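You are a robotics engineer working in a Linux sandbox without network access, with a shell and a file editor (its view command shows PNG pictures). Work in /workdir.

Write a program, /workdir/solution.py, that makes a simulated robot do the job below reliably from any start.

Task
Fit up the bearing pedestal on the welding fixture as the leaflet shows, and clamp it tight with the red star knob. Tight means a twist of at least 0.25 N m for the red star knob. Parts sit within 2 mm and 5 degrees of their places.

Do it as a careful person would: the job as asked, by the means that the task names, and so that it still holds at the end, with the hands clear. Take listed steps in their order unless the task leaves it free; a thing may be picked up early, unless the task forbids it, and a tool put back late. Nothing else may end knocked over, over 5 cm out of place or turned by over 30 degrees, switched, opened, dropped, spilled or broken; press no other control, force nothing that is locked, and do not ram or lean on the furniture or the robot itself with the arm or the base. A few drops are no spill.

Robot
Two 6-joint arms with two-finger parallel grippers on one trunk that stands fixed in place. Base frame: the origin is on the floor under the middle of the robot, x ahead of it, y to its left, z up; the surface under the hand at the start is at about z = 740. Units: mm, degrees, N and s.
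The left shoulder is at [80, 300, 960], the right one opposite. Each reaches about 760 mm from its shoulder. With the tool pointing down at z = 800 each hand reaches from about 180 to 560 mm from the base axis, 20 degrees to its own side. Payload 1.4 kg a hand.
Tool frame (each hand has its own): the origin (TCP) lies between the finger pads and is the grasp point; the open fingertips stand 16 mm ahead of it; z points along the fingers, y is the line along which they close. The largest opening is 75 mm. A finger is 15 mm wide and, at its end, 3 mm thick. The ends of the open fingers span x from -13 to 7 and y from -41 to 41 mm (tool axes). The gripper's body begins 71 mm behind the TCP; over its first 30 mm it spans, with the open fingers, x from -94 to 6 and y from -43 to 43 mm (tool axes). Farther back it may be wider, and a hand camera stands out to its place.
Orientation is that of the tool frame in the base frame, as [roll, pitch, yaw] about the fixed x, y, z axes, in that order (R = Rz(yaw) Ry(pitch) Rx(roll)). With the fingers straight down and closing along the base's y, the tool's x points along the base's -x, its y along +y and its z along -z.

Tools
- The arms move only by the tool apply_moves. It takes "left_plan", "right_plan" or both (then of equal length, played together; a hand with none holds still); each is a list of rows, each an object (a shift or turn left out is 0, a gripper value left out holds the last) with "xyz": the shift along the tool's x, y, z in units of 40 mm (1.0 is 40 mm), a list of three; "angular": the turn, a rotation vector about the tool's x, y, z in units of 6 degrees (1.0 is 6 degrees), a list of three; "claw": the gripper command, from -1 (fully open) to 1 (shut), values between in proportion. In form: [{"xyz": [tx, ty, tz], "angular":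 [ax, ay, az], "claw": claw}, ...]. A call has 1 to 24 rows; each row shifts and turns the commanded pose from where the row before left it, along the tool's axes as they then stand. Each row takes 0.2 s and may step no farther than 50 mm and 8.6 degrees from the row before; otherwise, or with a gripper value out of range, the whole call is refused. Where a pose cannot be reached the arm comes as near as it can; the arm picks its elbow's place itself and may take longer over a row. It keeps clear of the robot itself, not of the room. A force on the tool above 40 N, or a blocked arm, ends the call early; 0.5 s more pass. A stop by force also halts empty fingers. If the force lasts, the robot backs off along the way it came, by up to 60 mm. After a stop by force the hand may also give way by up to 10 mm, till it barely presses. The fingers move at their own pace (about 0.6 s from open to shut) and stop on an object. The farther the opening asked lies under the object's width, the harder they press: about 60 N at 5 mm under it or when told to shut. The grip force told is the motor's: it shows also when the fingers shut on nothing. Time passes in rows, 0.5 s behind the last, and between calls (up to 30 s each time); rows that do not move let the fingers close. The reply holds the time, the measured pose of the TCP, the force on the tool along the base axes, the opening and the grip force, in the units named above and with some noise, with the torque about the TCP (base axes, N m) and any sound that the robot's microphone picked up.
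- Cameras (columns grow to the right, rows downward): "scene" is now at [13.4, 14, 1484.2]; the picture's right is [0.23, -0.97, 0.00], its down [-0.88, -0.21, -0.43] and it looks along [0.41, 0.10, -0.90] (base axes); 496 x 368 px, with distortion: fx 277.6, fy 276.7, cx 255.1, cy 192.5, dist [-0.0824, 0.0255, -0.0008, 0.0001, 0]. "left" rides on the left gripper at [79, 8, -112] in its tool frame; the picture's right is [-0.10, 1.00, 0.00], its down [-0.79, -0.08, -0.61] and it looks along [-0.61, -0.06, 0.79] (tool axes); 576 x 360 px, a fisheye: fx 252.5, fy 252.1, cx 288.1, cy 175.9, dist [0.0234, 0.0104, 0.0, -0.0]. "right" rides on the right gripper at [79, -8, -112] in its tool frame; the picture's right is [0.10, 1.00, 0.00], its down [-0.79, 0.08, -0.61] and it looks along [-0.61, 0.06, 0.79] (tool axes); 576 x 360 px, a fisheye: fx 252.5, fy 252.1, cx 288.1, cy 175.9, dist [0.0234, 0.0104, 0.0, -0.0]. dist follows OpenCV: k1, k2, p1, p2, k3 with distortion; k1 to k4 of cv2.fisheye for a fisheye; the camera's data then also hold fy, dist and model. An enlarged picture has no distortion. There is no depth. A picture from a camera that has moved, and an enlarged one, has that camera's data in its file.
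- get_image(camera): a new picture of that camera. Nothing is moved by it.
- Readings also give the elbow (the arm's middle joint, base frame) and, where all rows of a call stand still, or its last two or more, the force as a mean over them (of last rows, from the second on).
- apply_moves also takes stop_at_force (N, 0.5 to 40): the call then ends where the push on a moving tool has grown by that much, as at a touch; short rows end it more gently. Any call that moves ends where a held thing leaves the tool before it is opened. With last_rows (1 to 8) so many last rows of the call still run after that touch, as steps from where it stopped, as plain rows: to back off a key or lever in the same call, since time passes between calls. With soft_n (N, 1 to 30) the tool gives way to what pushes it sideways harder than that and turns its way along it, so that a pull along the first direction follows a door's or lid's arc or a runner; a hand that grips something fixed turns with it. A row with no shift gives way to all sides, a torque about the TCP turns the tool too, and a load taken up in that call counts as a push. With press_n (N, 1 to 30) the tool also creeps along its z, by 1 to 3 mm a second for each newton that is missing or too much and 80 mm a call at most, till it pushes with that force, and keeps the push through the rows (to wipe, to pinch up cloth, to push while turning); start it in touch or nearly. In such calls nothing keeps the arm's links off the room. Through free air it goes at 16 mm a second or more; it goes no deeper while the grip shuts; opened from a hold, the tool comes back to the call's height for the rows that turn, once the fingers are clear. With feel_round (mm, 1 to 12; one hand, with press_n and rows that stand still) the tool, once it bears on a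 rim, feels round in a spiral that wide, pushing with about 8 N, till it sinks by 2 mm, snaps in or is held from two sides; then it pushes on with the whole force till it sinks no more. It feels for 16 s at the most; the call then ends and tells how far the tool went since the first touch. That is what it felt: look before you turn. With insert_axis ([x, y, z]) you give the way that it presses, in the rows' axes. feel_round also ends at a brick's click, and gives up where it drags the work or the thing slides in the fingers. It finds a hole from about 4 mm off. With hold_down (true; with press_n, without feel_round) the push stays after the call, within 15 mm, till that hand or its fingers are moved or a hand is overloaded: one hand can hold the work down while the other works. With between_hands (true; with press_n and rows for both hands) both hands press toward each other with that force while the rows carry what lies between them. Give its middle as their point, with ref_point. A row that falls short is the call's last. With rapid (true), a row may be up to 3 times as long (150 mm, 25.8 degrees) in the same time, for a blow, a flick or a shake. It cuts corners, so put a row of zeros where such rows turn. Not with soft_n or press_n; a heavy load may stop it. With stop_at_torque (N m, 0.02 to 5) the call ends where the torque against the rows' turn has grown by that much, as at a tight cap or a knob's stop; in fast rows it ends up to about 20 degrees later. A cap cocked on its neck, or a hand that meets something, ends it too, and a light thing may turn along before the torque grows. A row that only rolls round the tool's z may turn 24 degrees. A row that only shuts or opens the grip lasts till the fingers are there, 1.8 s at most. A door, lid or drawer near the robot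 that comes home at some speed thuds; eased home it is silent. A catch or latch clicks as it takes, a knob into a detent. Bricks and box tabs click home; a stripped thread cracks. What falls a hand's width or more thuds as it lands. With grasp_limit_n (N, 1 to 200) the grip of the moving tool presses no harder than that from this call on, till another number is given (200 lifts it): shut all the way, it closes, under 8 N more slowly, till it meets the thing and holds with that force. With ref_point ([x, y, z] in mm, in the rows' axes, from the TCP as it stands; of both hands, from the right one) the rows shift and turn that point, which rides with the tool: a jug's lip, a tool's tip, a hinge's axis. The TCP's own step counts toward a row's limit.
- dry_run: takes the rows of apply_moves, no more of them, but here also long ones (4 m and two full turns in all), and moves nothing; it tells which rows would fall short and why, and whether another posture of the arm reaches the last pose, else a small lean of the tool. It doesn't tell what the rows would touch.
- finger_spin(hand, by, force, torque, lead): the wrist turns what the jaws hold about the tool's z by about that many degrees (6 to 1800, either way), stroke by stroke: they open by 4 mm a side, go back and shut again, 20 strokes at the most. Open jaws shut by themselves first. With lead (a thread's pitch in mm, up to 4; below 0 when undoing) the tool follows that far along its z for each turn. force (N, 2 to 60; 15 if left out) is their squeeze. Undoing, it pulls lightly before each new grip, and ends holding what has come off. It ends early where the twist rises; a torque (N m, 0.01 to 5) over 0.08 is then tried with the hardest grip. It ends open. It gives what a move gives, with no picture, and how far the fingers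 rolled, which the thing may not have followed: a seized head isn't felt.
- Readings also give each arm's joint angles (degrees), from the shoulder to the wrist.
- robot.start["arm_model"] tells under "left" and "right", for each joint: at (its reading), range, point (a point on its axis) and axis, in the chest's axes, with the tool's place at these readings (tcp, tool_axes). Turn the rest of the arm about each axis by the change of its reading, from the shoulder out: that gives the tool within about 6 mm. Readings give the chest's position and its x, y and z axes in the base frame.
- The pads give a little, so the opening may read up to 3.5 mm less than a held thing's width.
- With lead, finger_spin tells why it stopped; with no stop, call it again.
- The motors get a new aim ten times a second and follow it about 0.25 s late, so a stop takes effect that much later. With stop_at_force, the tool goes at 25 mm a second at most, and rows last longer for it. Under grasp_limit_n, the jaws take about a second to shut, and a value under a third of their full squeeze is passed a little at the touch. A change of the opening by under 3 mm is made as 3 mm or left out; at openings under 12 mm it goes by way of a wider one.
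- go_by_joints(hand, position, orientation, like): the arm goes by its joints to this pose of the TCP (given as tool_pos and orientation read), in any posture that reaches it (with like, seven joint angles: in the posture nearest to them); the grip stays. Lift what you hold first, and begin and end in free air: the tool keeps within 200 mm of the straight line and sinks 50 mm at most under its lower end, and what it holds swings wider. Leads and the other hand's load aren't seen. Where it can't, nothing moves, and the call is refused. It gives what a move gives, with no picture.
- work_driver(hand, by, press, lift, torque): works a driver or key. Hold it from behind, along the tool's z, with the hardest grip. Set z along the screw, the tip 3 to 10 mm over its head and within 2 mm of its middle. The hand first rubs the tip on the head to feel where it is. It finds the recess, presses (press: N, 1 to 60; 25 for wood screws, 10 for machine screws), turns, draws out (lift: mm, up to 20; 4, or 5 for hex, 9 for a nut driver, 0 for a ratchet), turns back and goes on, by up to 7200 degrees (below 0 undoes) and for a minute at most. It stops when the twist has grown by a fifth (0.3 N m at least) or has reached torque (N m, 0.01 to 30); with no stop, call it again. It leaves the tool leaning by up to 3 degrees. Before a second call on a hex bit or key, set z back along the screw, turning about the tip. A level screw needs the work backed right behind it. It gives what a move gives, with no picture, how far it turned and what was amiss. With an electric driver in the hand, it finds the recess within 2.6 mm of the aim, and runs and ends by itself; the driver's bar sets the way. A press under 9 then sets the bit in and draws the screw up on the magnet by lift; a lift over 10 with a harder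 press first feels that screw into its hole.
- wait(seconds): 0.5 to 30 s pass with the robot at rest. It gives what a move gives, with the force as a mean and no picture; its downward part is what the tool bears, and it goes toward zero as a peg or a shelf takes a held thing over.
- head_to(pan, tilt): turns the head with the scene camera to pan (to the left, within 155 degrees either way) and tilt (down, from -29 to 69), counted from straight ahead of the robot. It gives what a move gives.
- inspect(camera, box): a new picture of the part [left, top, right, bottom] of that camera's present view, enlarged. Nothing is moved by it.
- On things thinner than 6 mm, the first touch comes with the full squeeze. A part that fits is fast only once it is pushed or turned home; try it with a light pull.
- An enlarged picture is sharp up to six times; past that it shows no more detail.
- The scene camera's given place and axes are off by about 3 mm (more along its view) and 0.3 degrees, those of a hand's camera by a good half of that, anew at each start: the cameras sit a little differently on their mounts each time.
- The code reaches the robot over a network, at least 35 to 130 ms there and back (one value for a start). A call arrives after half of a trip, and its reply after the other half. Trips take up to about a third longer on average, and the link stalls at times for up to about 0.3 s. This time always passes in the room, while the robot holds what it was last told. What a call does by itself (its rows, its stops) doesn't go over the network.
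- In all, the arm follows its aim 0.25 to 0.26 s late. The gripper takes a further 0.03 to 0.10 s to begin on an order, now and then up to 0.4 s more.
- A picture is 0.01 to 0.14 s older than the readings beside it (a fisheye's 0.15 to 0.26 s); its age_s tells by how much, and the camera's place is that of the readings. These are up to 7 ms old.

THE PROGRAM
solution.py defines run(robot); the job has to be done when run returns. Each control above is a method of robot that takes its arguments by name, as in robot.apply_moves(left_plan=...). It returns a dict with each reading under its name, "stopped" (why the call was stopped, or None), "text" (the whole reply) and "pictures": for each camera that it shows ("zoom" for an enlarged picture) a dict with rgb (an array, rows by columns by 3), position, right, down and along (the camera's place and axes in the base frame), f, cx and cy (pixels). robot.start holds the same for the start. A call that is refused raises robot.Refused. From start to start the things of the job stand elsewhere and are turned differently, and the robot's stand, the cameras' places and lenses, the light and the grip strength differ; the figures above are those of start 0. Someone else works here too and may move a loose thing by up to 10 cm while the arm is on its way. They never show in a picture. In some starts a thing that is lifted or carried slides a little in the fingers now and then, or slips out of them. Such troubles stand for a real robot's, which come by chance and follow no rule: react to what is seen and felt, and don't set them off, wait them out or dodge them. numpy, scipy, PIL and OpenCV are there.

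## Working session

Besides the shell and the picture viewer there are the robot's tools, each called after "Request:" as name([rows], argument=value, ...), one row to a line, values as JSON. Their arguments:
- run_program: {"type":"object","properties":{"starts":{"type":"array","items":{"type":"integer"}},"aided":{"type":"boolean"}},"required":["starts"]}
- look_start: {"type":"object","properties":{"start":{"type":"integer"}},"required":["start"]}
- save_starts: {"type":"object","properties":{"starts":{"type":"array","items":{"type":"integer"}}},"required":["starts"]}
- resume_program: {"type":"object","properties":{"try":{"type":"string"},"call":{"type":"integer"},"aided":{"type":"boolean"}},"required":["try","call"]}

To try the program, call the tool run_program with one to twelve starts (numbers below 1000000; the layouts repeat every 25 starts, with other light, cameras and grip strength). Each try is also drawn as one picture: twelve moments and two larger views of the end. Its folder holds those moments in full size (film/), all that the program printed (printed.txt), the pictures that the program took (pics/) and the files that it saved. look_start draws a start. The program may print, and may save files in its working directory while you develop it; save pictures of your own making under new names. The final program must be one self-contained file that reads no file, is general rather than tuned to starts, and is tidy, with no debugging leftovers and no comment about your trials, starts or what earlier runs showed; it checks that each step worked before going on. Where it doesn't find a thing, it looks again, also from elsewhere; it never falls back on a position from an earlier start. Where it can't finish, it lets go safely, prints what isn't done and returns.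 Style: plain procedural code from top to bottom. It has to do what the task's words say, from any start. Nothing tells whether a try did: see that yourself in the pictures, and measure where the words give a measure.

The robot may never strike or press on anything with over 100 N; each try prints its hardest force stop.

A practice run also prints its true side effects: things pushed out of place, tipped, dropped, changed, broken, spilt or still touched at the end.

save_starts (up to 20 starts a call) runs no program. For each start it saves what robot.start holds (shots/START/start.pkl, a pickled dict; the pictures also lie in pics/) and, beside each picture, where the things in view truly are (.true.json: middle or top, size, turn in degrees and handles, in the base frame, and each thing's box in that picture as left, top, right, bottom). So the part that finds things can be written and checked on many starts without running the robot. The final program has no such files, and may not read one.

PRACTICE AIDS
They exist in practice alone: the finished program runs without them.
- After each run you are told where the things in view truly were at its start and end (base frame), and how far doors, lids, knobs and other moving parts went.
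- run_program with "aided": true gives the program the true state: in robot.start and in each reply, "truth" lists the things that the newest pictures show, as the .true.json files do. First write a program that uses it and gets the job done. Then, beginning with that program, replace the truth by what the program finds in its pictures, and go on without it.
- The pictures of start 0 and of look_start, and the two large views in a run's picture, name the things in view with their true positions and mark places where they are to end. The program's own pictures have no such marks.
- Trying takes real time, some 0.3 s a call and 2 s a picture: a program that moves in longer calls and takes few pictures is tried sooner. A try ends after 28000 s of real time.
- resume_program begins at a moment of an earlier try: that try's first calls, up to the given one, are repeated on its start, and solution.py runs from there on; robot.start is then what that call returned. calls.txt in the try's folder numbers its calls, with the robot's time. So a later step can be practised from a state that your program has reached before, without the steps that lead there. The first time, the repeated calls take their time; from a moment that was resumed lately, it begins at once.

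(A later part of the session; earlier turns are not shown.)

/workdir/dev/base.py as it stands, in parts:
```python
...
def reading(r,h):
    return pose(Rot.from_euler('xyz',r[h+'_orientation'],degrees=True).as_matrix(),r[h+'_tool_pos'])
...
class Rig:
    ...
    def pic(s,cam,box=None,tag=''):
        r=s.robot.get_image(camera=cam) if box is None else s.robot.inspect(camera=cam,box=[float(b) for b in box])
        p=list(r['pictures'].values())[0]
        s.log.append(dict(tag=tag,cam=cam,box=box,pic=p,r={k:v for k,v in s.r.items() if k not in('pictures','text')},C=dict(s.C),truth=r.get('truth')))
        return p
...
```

Request:
run_program(starts=[0], aided=true)

```text
start 0: the program ran to its end; ended at 27 s after 35 calls; force stops 0; side effects: none; picture: runs/005_start0/film.png
truly, at the start (base frame, mm): locating pin middle [285.0, 225.0, 762.0], turned -144.0 degrees; locating pin middle [634.0, -228.0, 762.0], turned 142.0 degrees; foot plate middle [440.0, 299.0, 763.0], turned -116.0 degrees; top plate middle [526.0, 257.0, 763.0], turned -116.0 degrees; side plate middle [489.0, -224.0, 774.0], turned -86.0 degrees; cross web middle [397.0, -230.0, 769.0], turned -86.0 degrees; side plate middle [535.0, -221.0, 774.0], turned -86.0 degrees; cross web middle [443.0, -227.0, 769.0], turned -86.0 degrees; turned boss middle [304.0, 439.0, 751.0], turned -27.0 degrees; copper clamp pad middle [323.0, 367.0, 745.0], turned 9.0 degrees; red star knob middle [323.0, -31.0, 753.0], turned -131.0 degrees; plate rest middle [483.0, 278.0, 750.0], turned -116.0 degrees; plate holder middle [466.0, -225.0, 749.0], turned -86.0 degrees; pin holder middle [315.0, -205.0, 751.0], turned -90.0 degrees; new tip middle [380.0, 490.0, 767.0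], turned -90.0 degrees; tip holder middle [380.0, 490.0, 747.0], turned -90.0 degrees
truly, at the end (base frame, mm): locating pin middle [285.0, 225.0, 762.0], turned -144.0 degrees; locating pin middle [634.0, -228.0, 762.0], turned 142.0 degrees; foot plate middle [440.0, 299.0, 763.0], turned -116.0 degrees; top plate middle [526.0, 257.0, 763.0], turned -116.0 degrees; side plate middle [489.0, -224.0, 774.0], turned -86.0 degrees; cross web middle [397.0, -230.0, 769.0], turned -86.0 degrees; side plate middle [535.0, -221.0, 774.0], turned -86.0 degrees; cross web middle [443.0, -227.0, 769.0], turned -86.0 degrees; turned boss middle [304.0, 439.0, 751.0], turned -27.0 degrees; red star knob middle [323.0, -31.0, 753.0], turned -131.0 degrees; pin holder middle [315.0, -205.0, 751.0], turned -90.0 degrees; plate holder middle [466.0, -225.0, 749.0], turned -86.0 degrees; pedestal leaflet middle [730.0, 118.0, 873.0], turned -80.0 degrees; plate rest middle [483.0, 278.0, 750.0], turned -116.0 degrees; rusty flat bar middle [207.0, -691.0, 826.0], turned -93.0 degrees
right [ 470. -220.  860.] [-1.1  -1.3   0.4   0.35  0.53  0.3 ] [10.7, 31.9, 0.0, 90.4, 43.2, 91.3, 6.3] None
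right [ 440. -220.  840.] [-2.    0.3  -2.5   0.19  1.02  0.65] [12.8, 17.8, 0.0, 120.3, 13.1, 93.7, 7.3] None
right [ 450. -220.  920.] [ 3.   -0.5   1.1  -0.35 -0.63  0.13] [11.4, 29.3, 0.0, 80.1, 60.1, 91.8, 7.1] None
right [470. -30. 930.] [ 1.1   1.2   1.4   0.13 -0.62 -0.45] [33.5, 50.0, 0.0, 43.5, 71.0, 91.2, 3.8] None
right [490.   0. 930.] [ -6.6  -12.4    3.7    0.7   -1.29 -20.57] [34.3, 63.4, 0.0, 17.4, 84.3, 84.1, -24.5] None
right [ 400. -300.  930.] [-102.4    34.1    -2.1     0.38   -0.17  -18.9 ] [3.9, 2.8, 0.0, 113.7, 63.3, 89.6, 22.8] None
left [480. 280. 860.] [ 2.1   1.7   1.5   0.19 -0.53  0.6 ] [4.7, 46.7, 0.0, 65.9, 66.9, 90.2, -20.7] None
left [440. 280. 900.] [ 0.5   2.   -1.8   0.22  0.    0.1 ] [5.1, 35.3, 0.0, 76.8, 67.9, 90.2, -20.7] None
left [300. 225. 800.] [-0.7   0.6  -0.8  -0.19  0.8  -0.63] [16.1, 11.7, 0.0, 136.0, 23.4, 92.2, 15.3] None
left [300. 225. 900.] [ 1.3  -1.5  -1.7  -0.39  0.2  -0.67] [16.4, -0.9, 0.0, 123.4, 47.9, 92.3, 15.6] None
left [490.  40. 930.] [ 1.3   0.4   2.1   0.05 -0.49  0.68] [31.2, 56.1, 0.0, 32.1, 76.5, 90.8, 1.7] None
left [490.  20. 930.] [ 0.8   8.8   1.2  -0.46 -0.78 22.68] [32.2, 64.1, 0.0, 16.4, 86.3, 81.6, -34.2] None
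```

```bash
cd /workdir; cat > dev/mont.py <<'EOF'
import sys,pickle,cv2,numpy as np
def mont(ims,cols=3,w=None,out='/tmp/a.png',labels=None):
    w=w or max(i.shape[1] for i in ims)
    ims=[cv2.resize(i,(w,int(round(i.shape[0]*w/i.shape[1]))),interpolation=cv2.INTER_AREA if w<i.shape[1] else cv2.INTER_CUBIC) for i in ims]
    h=max(i.shape[0] for i in ims)
    rows=-(-len(ims)//cols)
    M=np.zeros((rows*h,cols*w,3),np.uint8)
    for k,i in enumerate(ims):
        i=i.copy()
        cv2.putText(i,str(labels[k] if labels else k),(3,14),0,.45,(255,255,0),1)
        M[k//cols*h:k//cols*h+i.shape[0],k%cols*w:k%cols*w+w]=i
    cv2.imwrite(out,M[:,:,::-1])
def gam(i,g=.6): return (255*(i/255.)**g).astype(np.uint8)
if __name__=='__main__':
    L=pickle.load(open(sys.argv[1],'rb'))
    idx=[int(a) for a in sys.argv[2].split(',')]
    mont([gam(L[i]['pic']['rgb'],.75) for i in idx],int(sys.argv[3]) if len(sys.argv)>3 else 3,out=sys.argv[4] if len(sys.argv)>4 else '/tmp/a.png',labels=idx)
EOF
ls runs/005_start0; python3 dev/mont.py runs/005_start0/log.pkl 0,1,2,3,4,5,7,8,10 3 /tmp/a.png;python3 dev/mont.py runs/005_start0/log.pkl 12,13,14,15,16,17,19,20,22 3 /tmp/b.png
```

```text
calls.txt
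film
film.png
log.pkl
pics
printed.txt
solution.py
```

View /tmp/a.png

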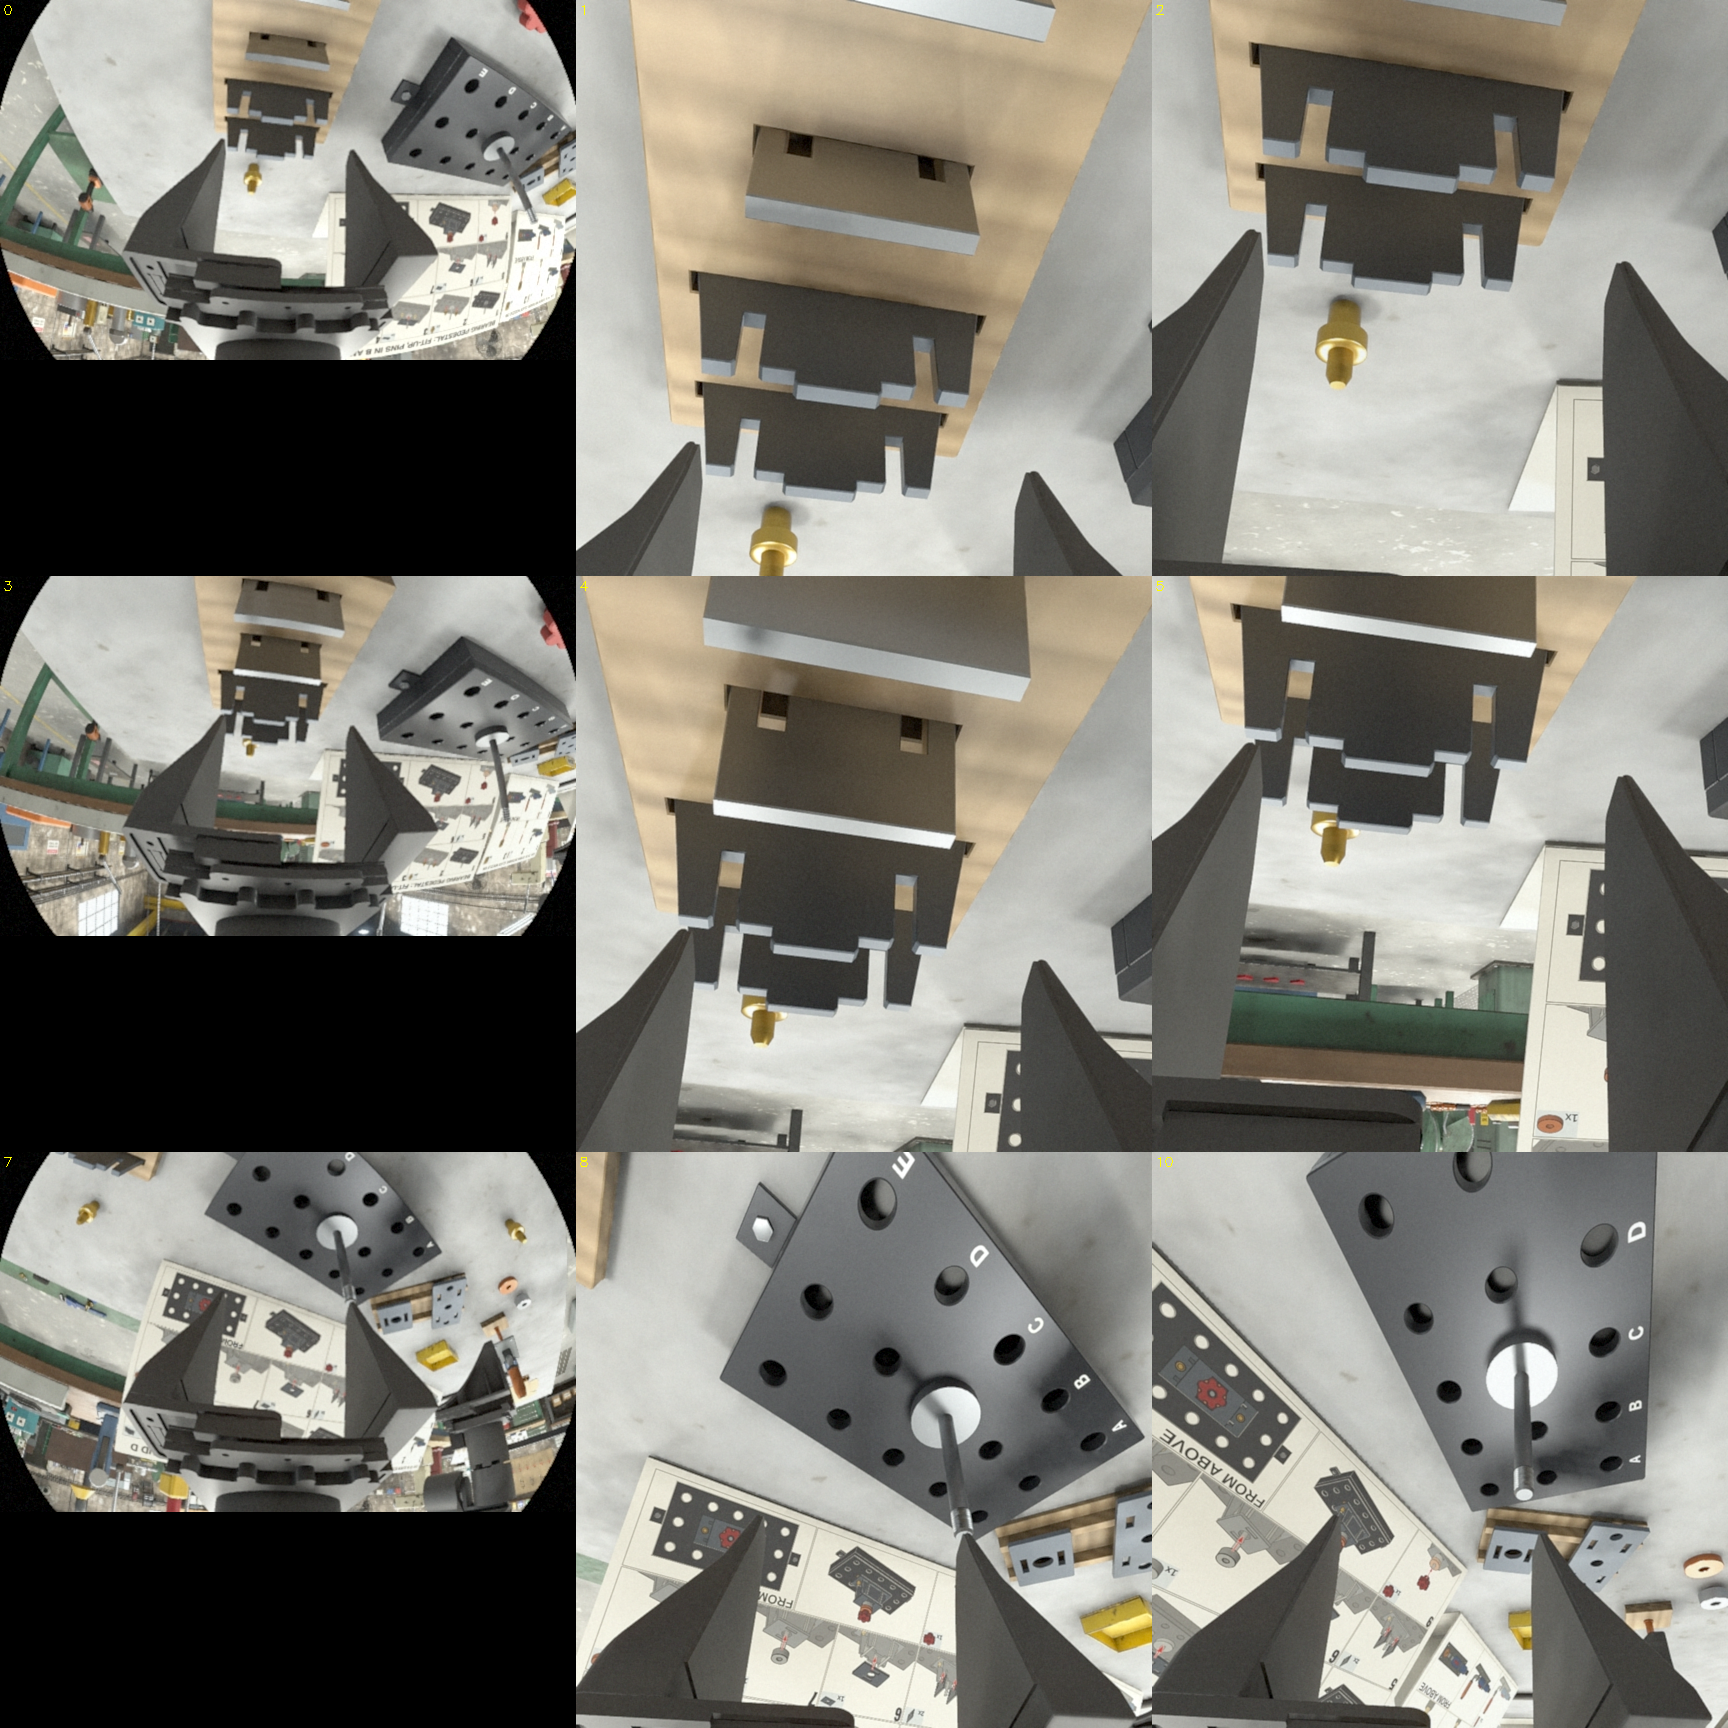

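View /tmp/b.png

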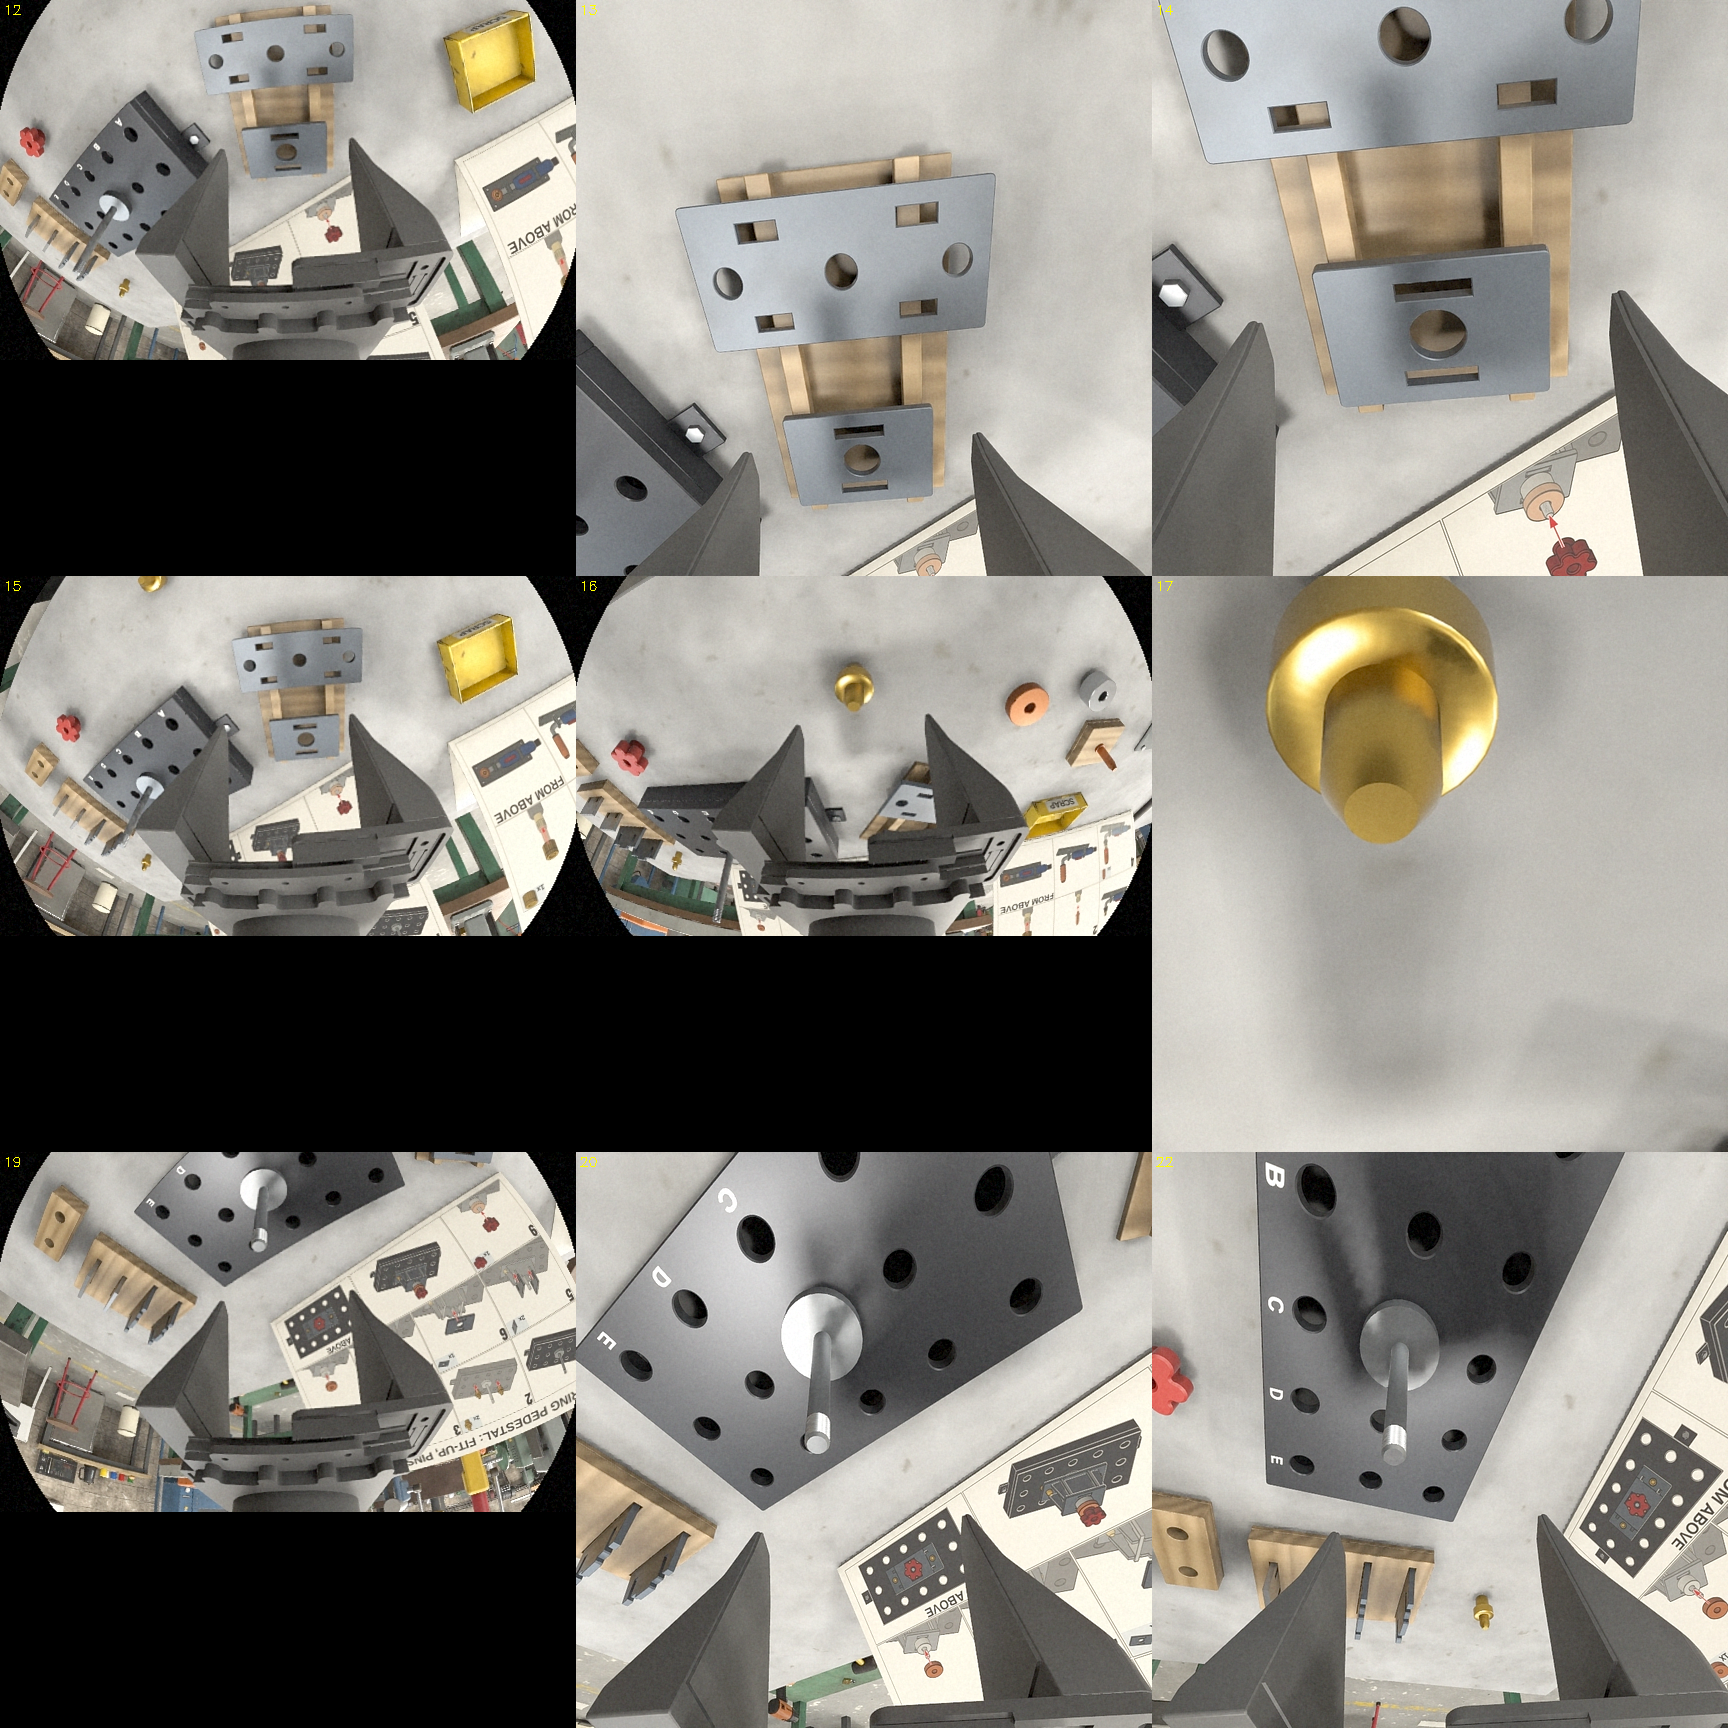

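```bash
cd /workdir; cat > dev/geo.py <<'EOF'
import numpy as np
import cv2
from scipy.optimize import least_squares
from scipy.spatial.transform import Rotation

# ---------------------------------------------------------------- poses


def turn(vector):
    """Rotation matrix of a rotation vector in degrees."""
    return cv2.Rodrigues(np.radians(np.array(vector, float)))[0]


def turn_vector(R):
    return Rotation.from_matrix(R).as_rotvec(degrees=True)


def pose(p=(0, 0, 0), R=np.eye(3)):
    T = np.eye(4)
    T[:3, :3] = R
    T[:3, 3] = p
    return T


def flat_pose(x, y, z, yaw=0.0):
    return pose((x, y, z), turn((0, 0, yaw)))


def inv(T):
    return pose(-T[:3, :3].T @ T[:3, 3], T[:3, :3].T)


def carry(T, points):
    return np.asarray(points, float) @ T[:3, :3].T + T[:3, 3]


def nudged(T, step):
    """T shifted (mm) and turned (degrees) along and about its own axes."""
    return T @ pose(step[:3], turn(step[3:]))


def gap(A, B):
    """Shift and turn from A to B in the outer frame."""
    return np.r_[B[:3, 3] - A[:3, 3], turn_vector(B[:3, :3] @ A[:3, :3].T)]


def yaw_of(T):
    return np.degrees(np.arctan2(T[1, 0], T[0, 0]))


def lean_of(T):
    return np.degrees(np.arccos(np.clip(T[2, 2], -1, 1)))


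def unit(v):
    return v / (np.linalg.norm(v, axis=-1, keepdims=True) + 1e-12)


norm = np.linalg.norm

# ---------------------------------------------------------------- cameras


def camera_pose(pic):
    u, _, vt = np.linalg.svd(np.column_stack([pic["right"], pic["down"], pic["along"]]))
    return pose(pic["position"], u @ vt)


def project(pic, P):
    """Pixels of points given in the camera's frame."""
    model = pic.get("model")
    if model == "fisheye":
        k = pic["dist"]
        r = np.hypot(P[..., 0], P[..., 1]) + 1e-9
        a = np.arctan2(r, P[..., 2])
        scale = a * (1 + k[0] * a**2 + k[1] * a**4 + k[2] * a**6 + k[3] * a**8) / r
        x, y = P[..., 0] * scale, P[..., 1] * scale
    else:
        z = np.maximum(P[..., 2], 1e-3)
        x, y = P[..., 0] / z, P[..., 1] / z
        if model == "radial":
            k1, k2, p1, p2, k3 = pic["dist"]
            s = np.minimum(x * x + y * y, 4.0)
            g = 1 + k1 * s + k2 * s**2 + k3 * s**3
            x, y = (x * g + 2 * p1 * x * y + p2 * (s + 2 * x * x),
                    y * g + 2 * p2 * x * y + p1 * (s + 2 * y * y))
    return np.stack([pic["f"] * x + pic["cx"], pic.get("fy", pic["f"]) * y + pic["cy"]], -1)
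EOF
cat > /tmp/t.py <<'EOF'
import sys; sys.path.insert(0,'/workdir/dev')
from geo import *
from base import reading
import pickle
np.set_printoptions(precision=3,suppress=True,linewidth=170)
L=pickle.load(open('/workdir/runs/005_start0/log.pkl','rb'))
for i in (0,1,2,8,12,13,14,17):
    l=L[i];p=l['pic'];T=inv(reading(l['r'],l['cam']))@camera_pose(p)
    print(i,l['box'],{k:v for k,v in p.items() if k in('f','cx','cy','fy','model')},p['rgb'].shape,T[:3,3],T[:3,2],T[:3,0])
print(L[13]['truth'][:2])
EOF
python3 /tmp/t.py
```

```text
0 None {'f': 252.5, 'cx': 288.1, 'cy': 175.9, 'fy': 252.1, 'model': 'fisheye'} (360, 576, 3) [  78.66    -7.431 -111.189] [-0.609  0.06   0.791] [ 0.098  0.995 -0.   ]
1 [192, 30, 384, 150] {'f': 644.2, 'cx': 288.2, 'cy': 540.4} (576, 576, 3) [  78.588   -7.439 -111.068] [-0.61  0.06  0.79] [ 0.098  0.995 -0.   ]
2 [192, 100, 384, 220] {'f': 702.1, 'cx': 288.2, 'cy': 336.8} (576, 576, 3) [  78.492   -7.446 -111.043] [-0.611  0.06   0.79 ] [ 0.098  0.995 -0.   ]
8 [144, 20, 432, 200] {'f': 393.1, 'cx': 288.1, 'cy': 423.0} (576, 576, 3) [  78.95    -7.976 -111.721] [-0.608  0.06   0.792] [ 0.097  0.995 -0.002]
12 None {'f': 252.5, 'cx': 288.1, 'cy': 175.9, 'fy': 252.1, 'model': 'fisheye'} (360, 576, 3) [  78.781    7.731 -113.102] [-0.607 -0.06   0.792] [-0.099  0.995  0.   ]
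13 [160, 0, 416, 160] {'f': 435.8, 'cx': 288.2, 'cy': 499.9} (576, 576, 3) [  78.824    7.821 -113.101] [-0.607 -0.061  0.792] [-0.099  0.995  0.   ]
14 [192, 80, 384, 200] {'f': 689.7, 'cx': 288.2, 'cy': 397.4} (576, 576, 3) [  78.824    7.821 -113.101] [-0.607 -0.061  0.792] [-0.099  0.995  0.   ]
17 [240, 110, 336, 170] {'f': 1465.7, 'cx': 288.2, 'cy': 503.0} (576, 576, 3) [  78.579    7.606 -112.74 ] [-0.608 -0.06   0.791] [-0.098  0.995  0.   ]
[{'name': 'locating pin', 'centre': [285.0, 225.0, 762.0], 'size': [24.0, 24.0, 44.0], 'yaw': -144.0, 'tilt': 0, 'foot_top_z': [740.0, 784.0]}, {'name': 'locating pin', 'centre': [634.0, -228.0, 762.0], 'size': [24.0, 24.0, 44.0], 'yaw': 142.0, 'tilt': 0, 'foot_top_z': [740.0, 784.0]}]
```

```bash
cd /workdir; cat > dev/edge.py <<'EOF'
# ---------------------------------------------------------------- solids
# A model is a list of prisms. A prism holds its edges, with the normals of the
# two faces that meet there, and a raster of its cross-section for hiding.

RASTER = 4.0


def circle(r, x=0.0, y=0.0, n=48):
    a = np.arange(n) * 2 * np.pi / n
    return np.column_stack([x + r * np.cos(a), y + r * np.sin(a)])


def oblong(w, d, x=0.0, y=0.0):
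    return np.array([[-w, -d], [w, -d], [w, d], [-w, d]]) / 2 + (x, y)


def mirrored(half):
    """Closed outline from its right half, listed from the bottom up."""
    half = np.array(half, float)
    return np.vstack([half, half[::-1] * (-1, 1)])


def prism(outline, z0, z1, holes=(), taper=1.0, frame=np.eye(4), rims=(1, 1), bores=True):
    edges = []
    for k, loop in enumerate([outline] + [h[::-1] for h in holes]):
        n = len(loop)
        low = np.column_stack([loop, np.full(n, z0)])
        top = np.column_stack([loop * taper, np.full(n, z1)])
        side = unit(np.cross(np.roll(low, -1, 0) - low, top - low))
        before = np.roll(side, 1, 0)
        up = np.tile([0.0, 0.0, 1.0], (n, 1))
        sharp = np.ones((n, 1))
        if rims[1]:
            edges.append(np.hstack([top, np.roll(top, -1, 0), side, up, sharp]))
        if k == 0 or bores:
            if rims[0]:
                edges.append(np.hstack([low, np.roll(low, -1, 0), side, -up, sharp]))
            edges.append(np.hstack([low, top, side, before, (side * before).sum(1, keepdims=True) < 0.8]))
    e = np.vstack(edges)
    R = frame[:3, :3]
    e = np.hstack([carry(frame, e[:, :3]), carry(frame, e[:, 3:6]), e[:, 6:9] @ R.T, e[:, 9:12] @ R.T, e[:, 12:]])
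    core = outline * min(taper, 1.0)
    lo, hi = core.min(0), core.max(0)
    section = np.zeros(np.ceil((hi - lo) * RASTER).astype(int)[::-1] + 2, np.uint8)
    cv2.fillPoly(section, [np.round((p - lo) * RASTER).astype(np.int32) for p in [core, *holes]], 1)
    section = cv2.erode(section, np.ones((3, 3)), borderValue=0)
    return dict(edges=e, into=inv(frame), lo=np.r_[lo, z0] + 0.15, hi=np.r_[hi, z1] - 0.15, section=section)


def placed(model, T):
    """The model moved by T."""
    R = T[:3, :3]
    moved = []
    for s in model:
        e = s["edges"]
        e = np.hstack([carry(T, e[:, :3]), carry(T, e[:, 3:6]), e[:, 6:9] @ R.T, e[:, 9:12] @ R.T, e[:, 12:]])
        moved.append(dict(s, edges=e, into=s["into"] @ inv(T)))
    return moved


def inside(solid, q):
    """Whether points, given in the solid's own frame, lie in its cross-section."""
    cell = np.round((q[..., :2] - solid["lo"][:2] + 0.15) * RASTER).astype(int)
    h, w = solid["section"].shape
    return solid["section"][np.clip(cell[..., 1], 0, h - 1), np.clip(cell[..., 0], 0, w - 1)] > 0


def hidden(solids, eye, points):
    out = np.zeros(len(points), bool)
    for s in solids:
        p = carry(s["into"], points)
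        d = carry(s["into"], eye) - p + 1e-9
        a, b = (s["lo"] - p) / d, (s["hi"] - p) / d
        near = np.maximum(np.minimum(a, b).max(1), 0.0)
        far = np.minimum(np.maximum(a, b).min(1), 1.0)
        k = np.flatnonzero((near < far) & ~out)
        if len(k):
            t = near[k, None] + (far - near)[k, None] * np.linspace(0, 1, 20)
            out[k] = inside(s, p[k, None] + t[..., None] * d[k, None]).any(1)
    return out


def visible_edges(pic, model, seen_as, screens=(), spacing=5.0, margin=3):
    """Points on the model's visible edges, with the edges' directions.

    seen_as is the model's pose in the camera's frame; screens are solids in that frame."""
    eye = inv(seen_as)[:3, 3]
    e = np.vstack([s["edges"] for s in model])
    view = unit(eye - (e[:, :3] + e[:, 3:6]) / 2)
    f1, f2 = (view * e[:, 6:9]).sum(1), (view * e[:, 9:12]).sum(1)
    ids = np.flatnonzero(np.where(e[:, 12] > 0, np.maximum(f1, f2) > 0, f1 * f2 < 0))
    a, b = e[ids, :3], e[ids, 3:6]
    length = norm(project(pic, carry(seen_as, a)) - project(pic, carry(seen_as, b)), axis=1)
    total = np.cumsum(np.minimum(length, 1500))
    at = np.arange(spacing / 2, total[-1], spacing)
    k = np.searchsorted(total, at)
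    part = 1 - (total[k] - at) / np.minimum(length, 1500)[k]
    points, along = a[k] + part[:, None] * (b - a)[k], unit(b - a)[k]
    P = carry(seen_as, points)
    uv = project(pic, P)
    h, w = pic["rgb"].shape[:2]
    ok = (P[:, 2] > 10) & (uv > margin).all(1) & (uv < (w - 1 - margin, h - 1 - margin)).all(1)
    ok[ok] = ~hidden(model, eye, points[ok])
    ok[ok] = ~hidden(screens, np.zeros(3), P[ok])
    return points[ok], along[ok], ids[k][ok], part[ok]


# ---------------------------------------------------------------- fitting models to pictures


def tones(pic, blur):
    """The picture, smoothed, on a scale where dark and bright edges count alike."""
    if ("tones", blur) not in pic:
        pic["tones", blur] = cv2.GaussianBlur(np.sqrt(pic["rgb"].astype(np.float32) + 6), (0, 0), blur)
    return pic["tones", blur]


def across(pic, seen_as, points, along):
    uv = project(pic, carry(seen_as, points))
    t = unit(project(pic, carry(seen_as, points + 0.1 * along)) - uv)
    return uv, np.column_stack([-t[:, 1], t[:, 0]])


def edge_profile(pic, uv, normal, reach, blur=0.8):
    """Strength of the step in tone at each whole pixel along the normals."""
    s = np.arange(-reach - 1, reach + 2, dtype=np.float32)
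    tangent = normal[:, ::-1] * (1, -1)
    total = 0
    for side in (-2, 0, 2):
        at = ((uv + side * tangent)[:, None] + s[None, :, None] * normal[:, None]).astype(np.float32)
        total = total + cv2.remap(tones(pic, blur), at, None, cv2.INTER_LINEAR, borderMode=cv2.BORDER_REPLICATE)
    return norm(total[:, 2:] - total[:, :-2], axis=2) / 3


def nearest_edges(pic, uv, normal, reach, floor=0.35):
    """Offset to the likeliest picture edge along each normal, and its weight."""
    g = edge_profile(pic, uv, normal, reach + 1)
    left, mid, right = g[:, :-2], g[:, 1:-1], g[:, 2:]
    s = np.arange(-reach, reach + 1)
    peak = (mid >= left) & (mid > right) & (mid > floor)
    merit = peak * mid / (mid + 3 * floor) / (1 + (s / (0.6 * reach)) ** 2)
    i, k = np.arange(len(uv)), merit.argmax(1)
    bend = np.minimum(left[i, k] - 2 * mid[i, k] + right[i, k], -1e-6)
    offset = s[k] + np.clip(0.5 * (left[i, k] - right[i, k]) / bend, -0.5, 0.5)
    return offset, peak[i, k] * mid[i, k] / (mid[i, k] + 2 * floor)
EOF
cat > dev/meas.py <<'EOF'
import sys,pickle; sys.path.insert(0,'/workdir/dev')
exec(open('/workdir/dev/geo.py').read()); exec(open('/workdir/dev/edge.py').read())
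from mont import mont,gam
from base import reading
np.set_printoptions(precision=2,suppress=True,linewidth=170)
def draw(pic,model,S,screens=(),scale=1,col=(0,255,0),im=None,sp=3):
    if im is None: im=cv2.resize(gam(pic['rgb'],.7),None,fx=scale,fy=scale,interpolation=cv2.INTER_CUBIC)
    p,_,_,_=visible_edges(pic,model,S,screens,spacing=sp)
    for u in project(pic,carry(S,p)):
        x,y=np.round((u+.5)*scale-.5).astype(int); im[max(y,0):y+1,max(x,0):x+1]=col
    return im
def pnp(pic,S,P,uv):
    f=lambda x:(project(pic,carry(nudged(S,x),P))-uv).ravel()
    r=least_squares(f,np.zeros(6)); return nudged(S,r.x),np.abs(r.fun).max()
def shapefit(build,par,free,views,reaches=(12,8,5,3,3,2,2),prior=.05):
    # views: list of [pic,S]
    par=dict(par)
    for reach in reaches:
        model=build(par);obs=[]
        for pic,S in views:
            p,a,ids,t=visible_edges(pic,model,S,spacing=3)
            uv,n=across(pic,S,p,a);o,w=nearest_edges(pic,uv,n,reach)
            k=w>0;obs.append((ids[k],t[k],(uv+o[:,None]*n)[k],n[k],w[k]))
        x0=np.array([par[k] for k in free]);cache={}
        def f(x):
            key=tuple(x[:len(free)])
            if key not in cache: cache[key]=np.vstack([s['edges'] for s in build({**par,**dict(zip(free,x))})])
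            e=cache[key];out=[prior*(x[:len(free)]-x0)]
            for j,((pic,S),(ids,t,m,n,w)) in enumerate(zip(views,obs)):
                P=e[ids,:3]+t[:,None]*(e[ids,3:6]-e[ids,:3])
                out.append(w*((project(pic,carry(nudged(S,x[len(free)+6*j:][:6]),P))-m)*n).sum(1))
            return np.concatenate(out)
        r=least_squares(f,np.r_[x0,np.zeros(6*len(views))],loss='cauchy',f_scale=reach/5,max_nfev=8)
        par.update(zip(free,r.x))
        for j,v in enumerate(views): v[1]=nudged(v[1],r.x[len(free)+6*j:][:6])
    print({k:round(float(par[k]),2) for k in free},'med',np.median(np.abs(r.fun)))
    return par
EOF
cat > /tmp/t.py <<'EOF'
exec(open('/workdir/dev/meas.py').read())
L=pickle.load(open('/workdir/runs/005_start0/log.pkl','rb'))
def foot(p): return [prism(oblong(128,58),0,6,[circle(p['c']/2),circle(p['h1']/2,p['hx']),circle(p['h2']/2,-p['hx2'])]+[oblong(p['sw'],p['sd'],a*p['sx'],b*p['sy']) for a in(-1,1) for b in(-1,1)])]
def top(p): return [prism(oblong(80,58),0,6,[circle(p['c']/2)]+[oblong(p['sw'],p['sd'],0,b*p['sy']) for b in(-1,1)])]
W=flat_pose(440,299,760,-116);pic=L[13]['pic']
S0=inv(camera_pose(pic))@W
S,e=pnp(pic,S0,np.array([[64,-29,6],[-64,-29,6],[-64,29,6],[64,29,6.]]),np.array([[676-576,208],[996-576,172],[985-576,326],[716-576,352.]]))
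print(e,gap(camera_pose(pic),W@inv(S)))
V=[[L[i]['pic'],inv(camera_pose(L[i]['pic']))@camera_pose(pic)@S] for i in(13,14)]
par=shapefit(foot,dict(c=14,h1=13,h2=13,hx=50,hx2=50,sw=17,sd=8,sx=33,sy=18),['c','h1','h2','hx','hx2','sw','sd','sx','sy'],V)
ims=[draw(p,foot(par),s) for p,s in V]
print(gap(camera_pose(pic),W@inv(V[0][1])))
Wt=flat_pose(526,257,760,-116)
V2=[[p,s@inv(W)@Wt] for p,s in V]
par=shapefit(top,dict(c=20,sw=27,sd=8,sy=18),['c','sw','sd','sy'],V2)
ims=[draw(p,top(par),s,im=i) for (p,s),i in zip(V2,ims)]
print(gap(camera_pose(pic),Wt@inv(V2[0][1])))
mont(ims,2)
EOF
python3 /tmp/t.py
```

```text
0.7369602563535409 [ 5.51 -2.2   4.49  1.56  1.98 -0.05]
{'c': 14.46, 'h1': 13.1, 'h2': 12.95, 'hx': 50.42, 'hx2': 50.16, 'sw': 17.43, 'sd': 7.38, 'sx': 33.19, 'sy': 18.08} med 0.2969495486728032
[ 2.83  4.84  3.39 -0.16  1.22 -0.34]
{'c': 20.64, 'sw': 27.15, 'sd': 6.86, 'sy': 18.02} med 0.1999873178010465
[ 3.12  0.74  6.12  1.08  1.56 -0.23]
```

View /tmp/a.png

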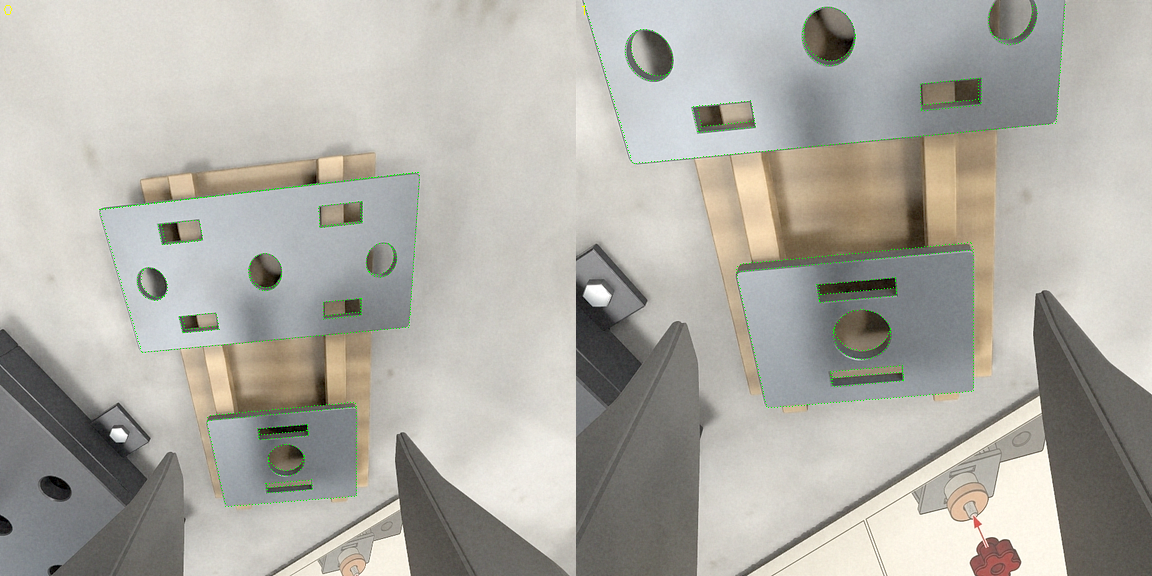

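```bash
cd /workdir; cat >> dev/meas.py <<'EOF'
import json
def loadpic(f):
    p=json.load(open(f+'.json'));p={k:(np.array(v) if isinstance(v,list) else v) for k,v in p.items()};p['rgb']=cv2.imread(f+'.png')[:,:,::-1].copy();return p
UPRIGHT=pose(R=turn((90,0,0)))
EOF
cat > /tmp/t.py <<'EOF'
exec(open('/workdir/dev/meas.py').read())
L=pickle.load(open('/workdir/runs/005_start0/log.pkl','rb'))
def fix(p):
    holes=[circle(p['h']/2,x,y) for x in(-100,-50,0,50,100) for y in(-50,0,50) if x or y]
    return [prism(oblong(p['w'],p['d']),-p['t'],0,holes,bores=False),prism(circle(p['cr']),0,p['ch']),prism(circle(p['sr'],n=24),p['ch'],p['sh'],rims=(0,1))]
pic=loadpic('/workdir/runs/003_start0/pics/011_zoom')
W=flat_pose(490,20,765,-90);S0=inv(camera_pose(pic))@W
S,e=pnp(pic,S0,np.array([[-100,50,0],[100,50,0],[100,-50,0],[-100,-50,0.],[50,0,0]]),np.array([[93,72],[403,132],[380,269],[56,202.],[311,183]]))
W=camera_pose(pic)@S;print(e,W[:3,3],yaw_of(W),lean_of(W))
par=dict(h=17,w=240,d=140,t=25,cr=20,ch=10,sr=5,sh=105)
W=flat_pose(*W[:3,3],yaw_of(W))
V=[[pic,S]]
par=shapefit(fix,par,list(par),V);W=camera_pose(pic)@V[0][1];print(e,W[:3,3],yaw_of(W),lean_of(W))
W=flat_pose(*W[:3,3],yaw_of(W))
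pts={8:([[100,-50,0],[100,50,0],[50,0,0],[0,-50,0],[-100,-50,0]],[[877-576,1203-1152],[772-576,1372-1152],[887-576,1360-1152],[1008-576,1349-1152],[1093-576,1441-1152]]),
10:([[100,50,0],[50,0,0],[50,-50,0],[-100,-50,0],[-100,50,0]],[[1376-1152,1214-1152],[1501-1152,1283-1152],[1598-1152,1245-1152],[1611-1152,1463-1152],[1489-1152,1489-1152]]),
20:([[0,-50,0],[100,-50,0],[100,50,0],[-50,50,0],[-50,0,0]],[[756-576,1238-1152],[636-576,1366-1152],[762-576,1476-1152],[1026-576,1296-1152],[994-576,1190-1152]]),
22:([[-50,-50,0],[100,-50,0],[100,50,0],[-50,0,0]],[[1316-1152,1191-1152],[1302-1152,1464-1152],[1433-1152,1494-1152],[1568-1152,1150-1152]])}
pts[20]=([[0,-50,0],[100,-50,0],[100,50,0],[50,0,0]],[[756-576,1238-1152],[636-576,1366-1152],[762-576,1476-1152],[760-576,1384-1152]])
pts[22]=([[-50,-50,0],[100,-50,0],[100,50,0],[-50,0,0]],[[1316-1152,1191-1152],[1302-1152,1464-1152],[1433-1152,1494-1152],[1424-1152,1234-1152]])
for i,(P,u) in pts.items():
    p=L[i]['pic'];S,e=pnp(p,inv(camera_pose(p))@W,np.array(P,float),np.array(u,float));print(i,e,gap(camera_pose(p),W@inv(S)));V.append([p,S])
par=shapefit(fix,par,list(par),V,reaches=(20,12,8,5,3,3,2,2))
for p,S in V: print(gap(camera_pose(p),W@inv(S)))
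mont([draw(p,fix(par),s) for p,s in V],3)
EOF
python3 /tmp/t.py
```

```text
0.3751588428331445 [468.96  38.68 773.03] -89.87610077332468 0.24372561425704659
{'h': 16.52, 'w': 249.93, 'd': 148.65, 't': 11.64, 'cr': 22.09, 'ch': 10.26, 'sr': 4.73, 'sh': 106.93} med 0.1034286608941869
0.3751588428331445 [468.94  38.48 772.55] -90.0420740590983 0.18122973662395003
8 0.6715656978667539 [-6.48 -6.97 -7.44  1.92 -2.46  3.73]
10 0.7198648664590905 [ 2.56 -1.13  3.95  3.09 -4.42  2.9 ]
20 0.30502375064128273 [-2.74 -2.29 -0.83  2.07 -0.18  0.01]
22 0.2958228807308956 [-0.72  1.35 -0.92  1.82  0.87  0.43]
{'h': 16.66, 'w': 250.25, 'd': 149.24, 't': -0.0, 'cr': 22.13, 'ch': 10.13, 'sr': 4.82, 'sh': 106.62} med 0.11825598771635856
[-5.17 -0.74 -2.42  0.06 -0.38  0.01]
[-5.54 -5.63 -6.49  1.61 -2.02  3.49]
[ 3.24 -3.39  1.24  3.59 -4.32  2.9 ]
[-0.83  1.68 -1.84  1.21  0.4   0.08]
[-2.63  2.8  -3.48  1.37  0.41  0.46]
```

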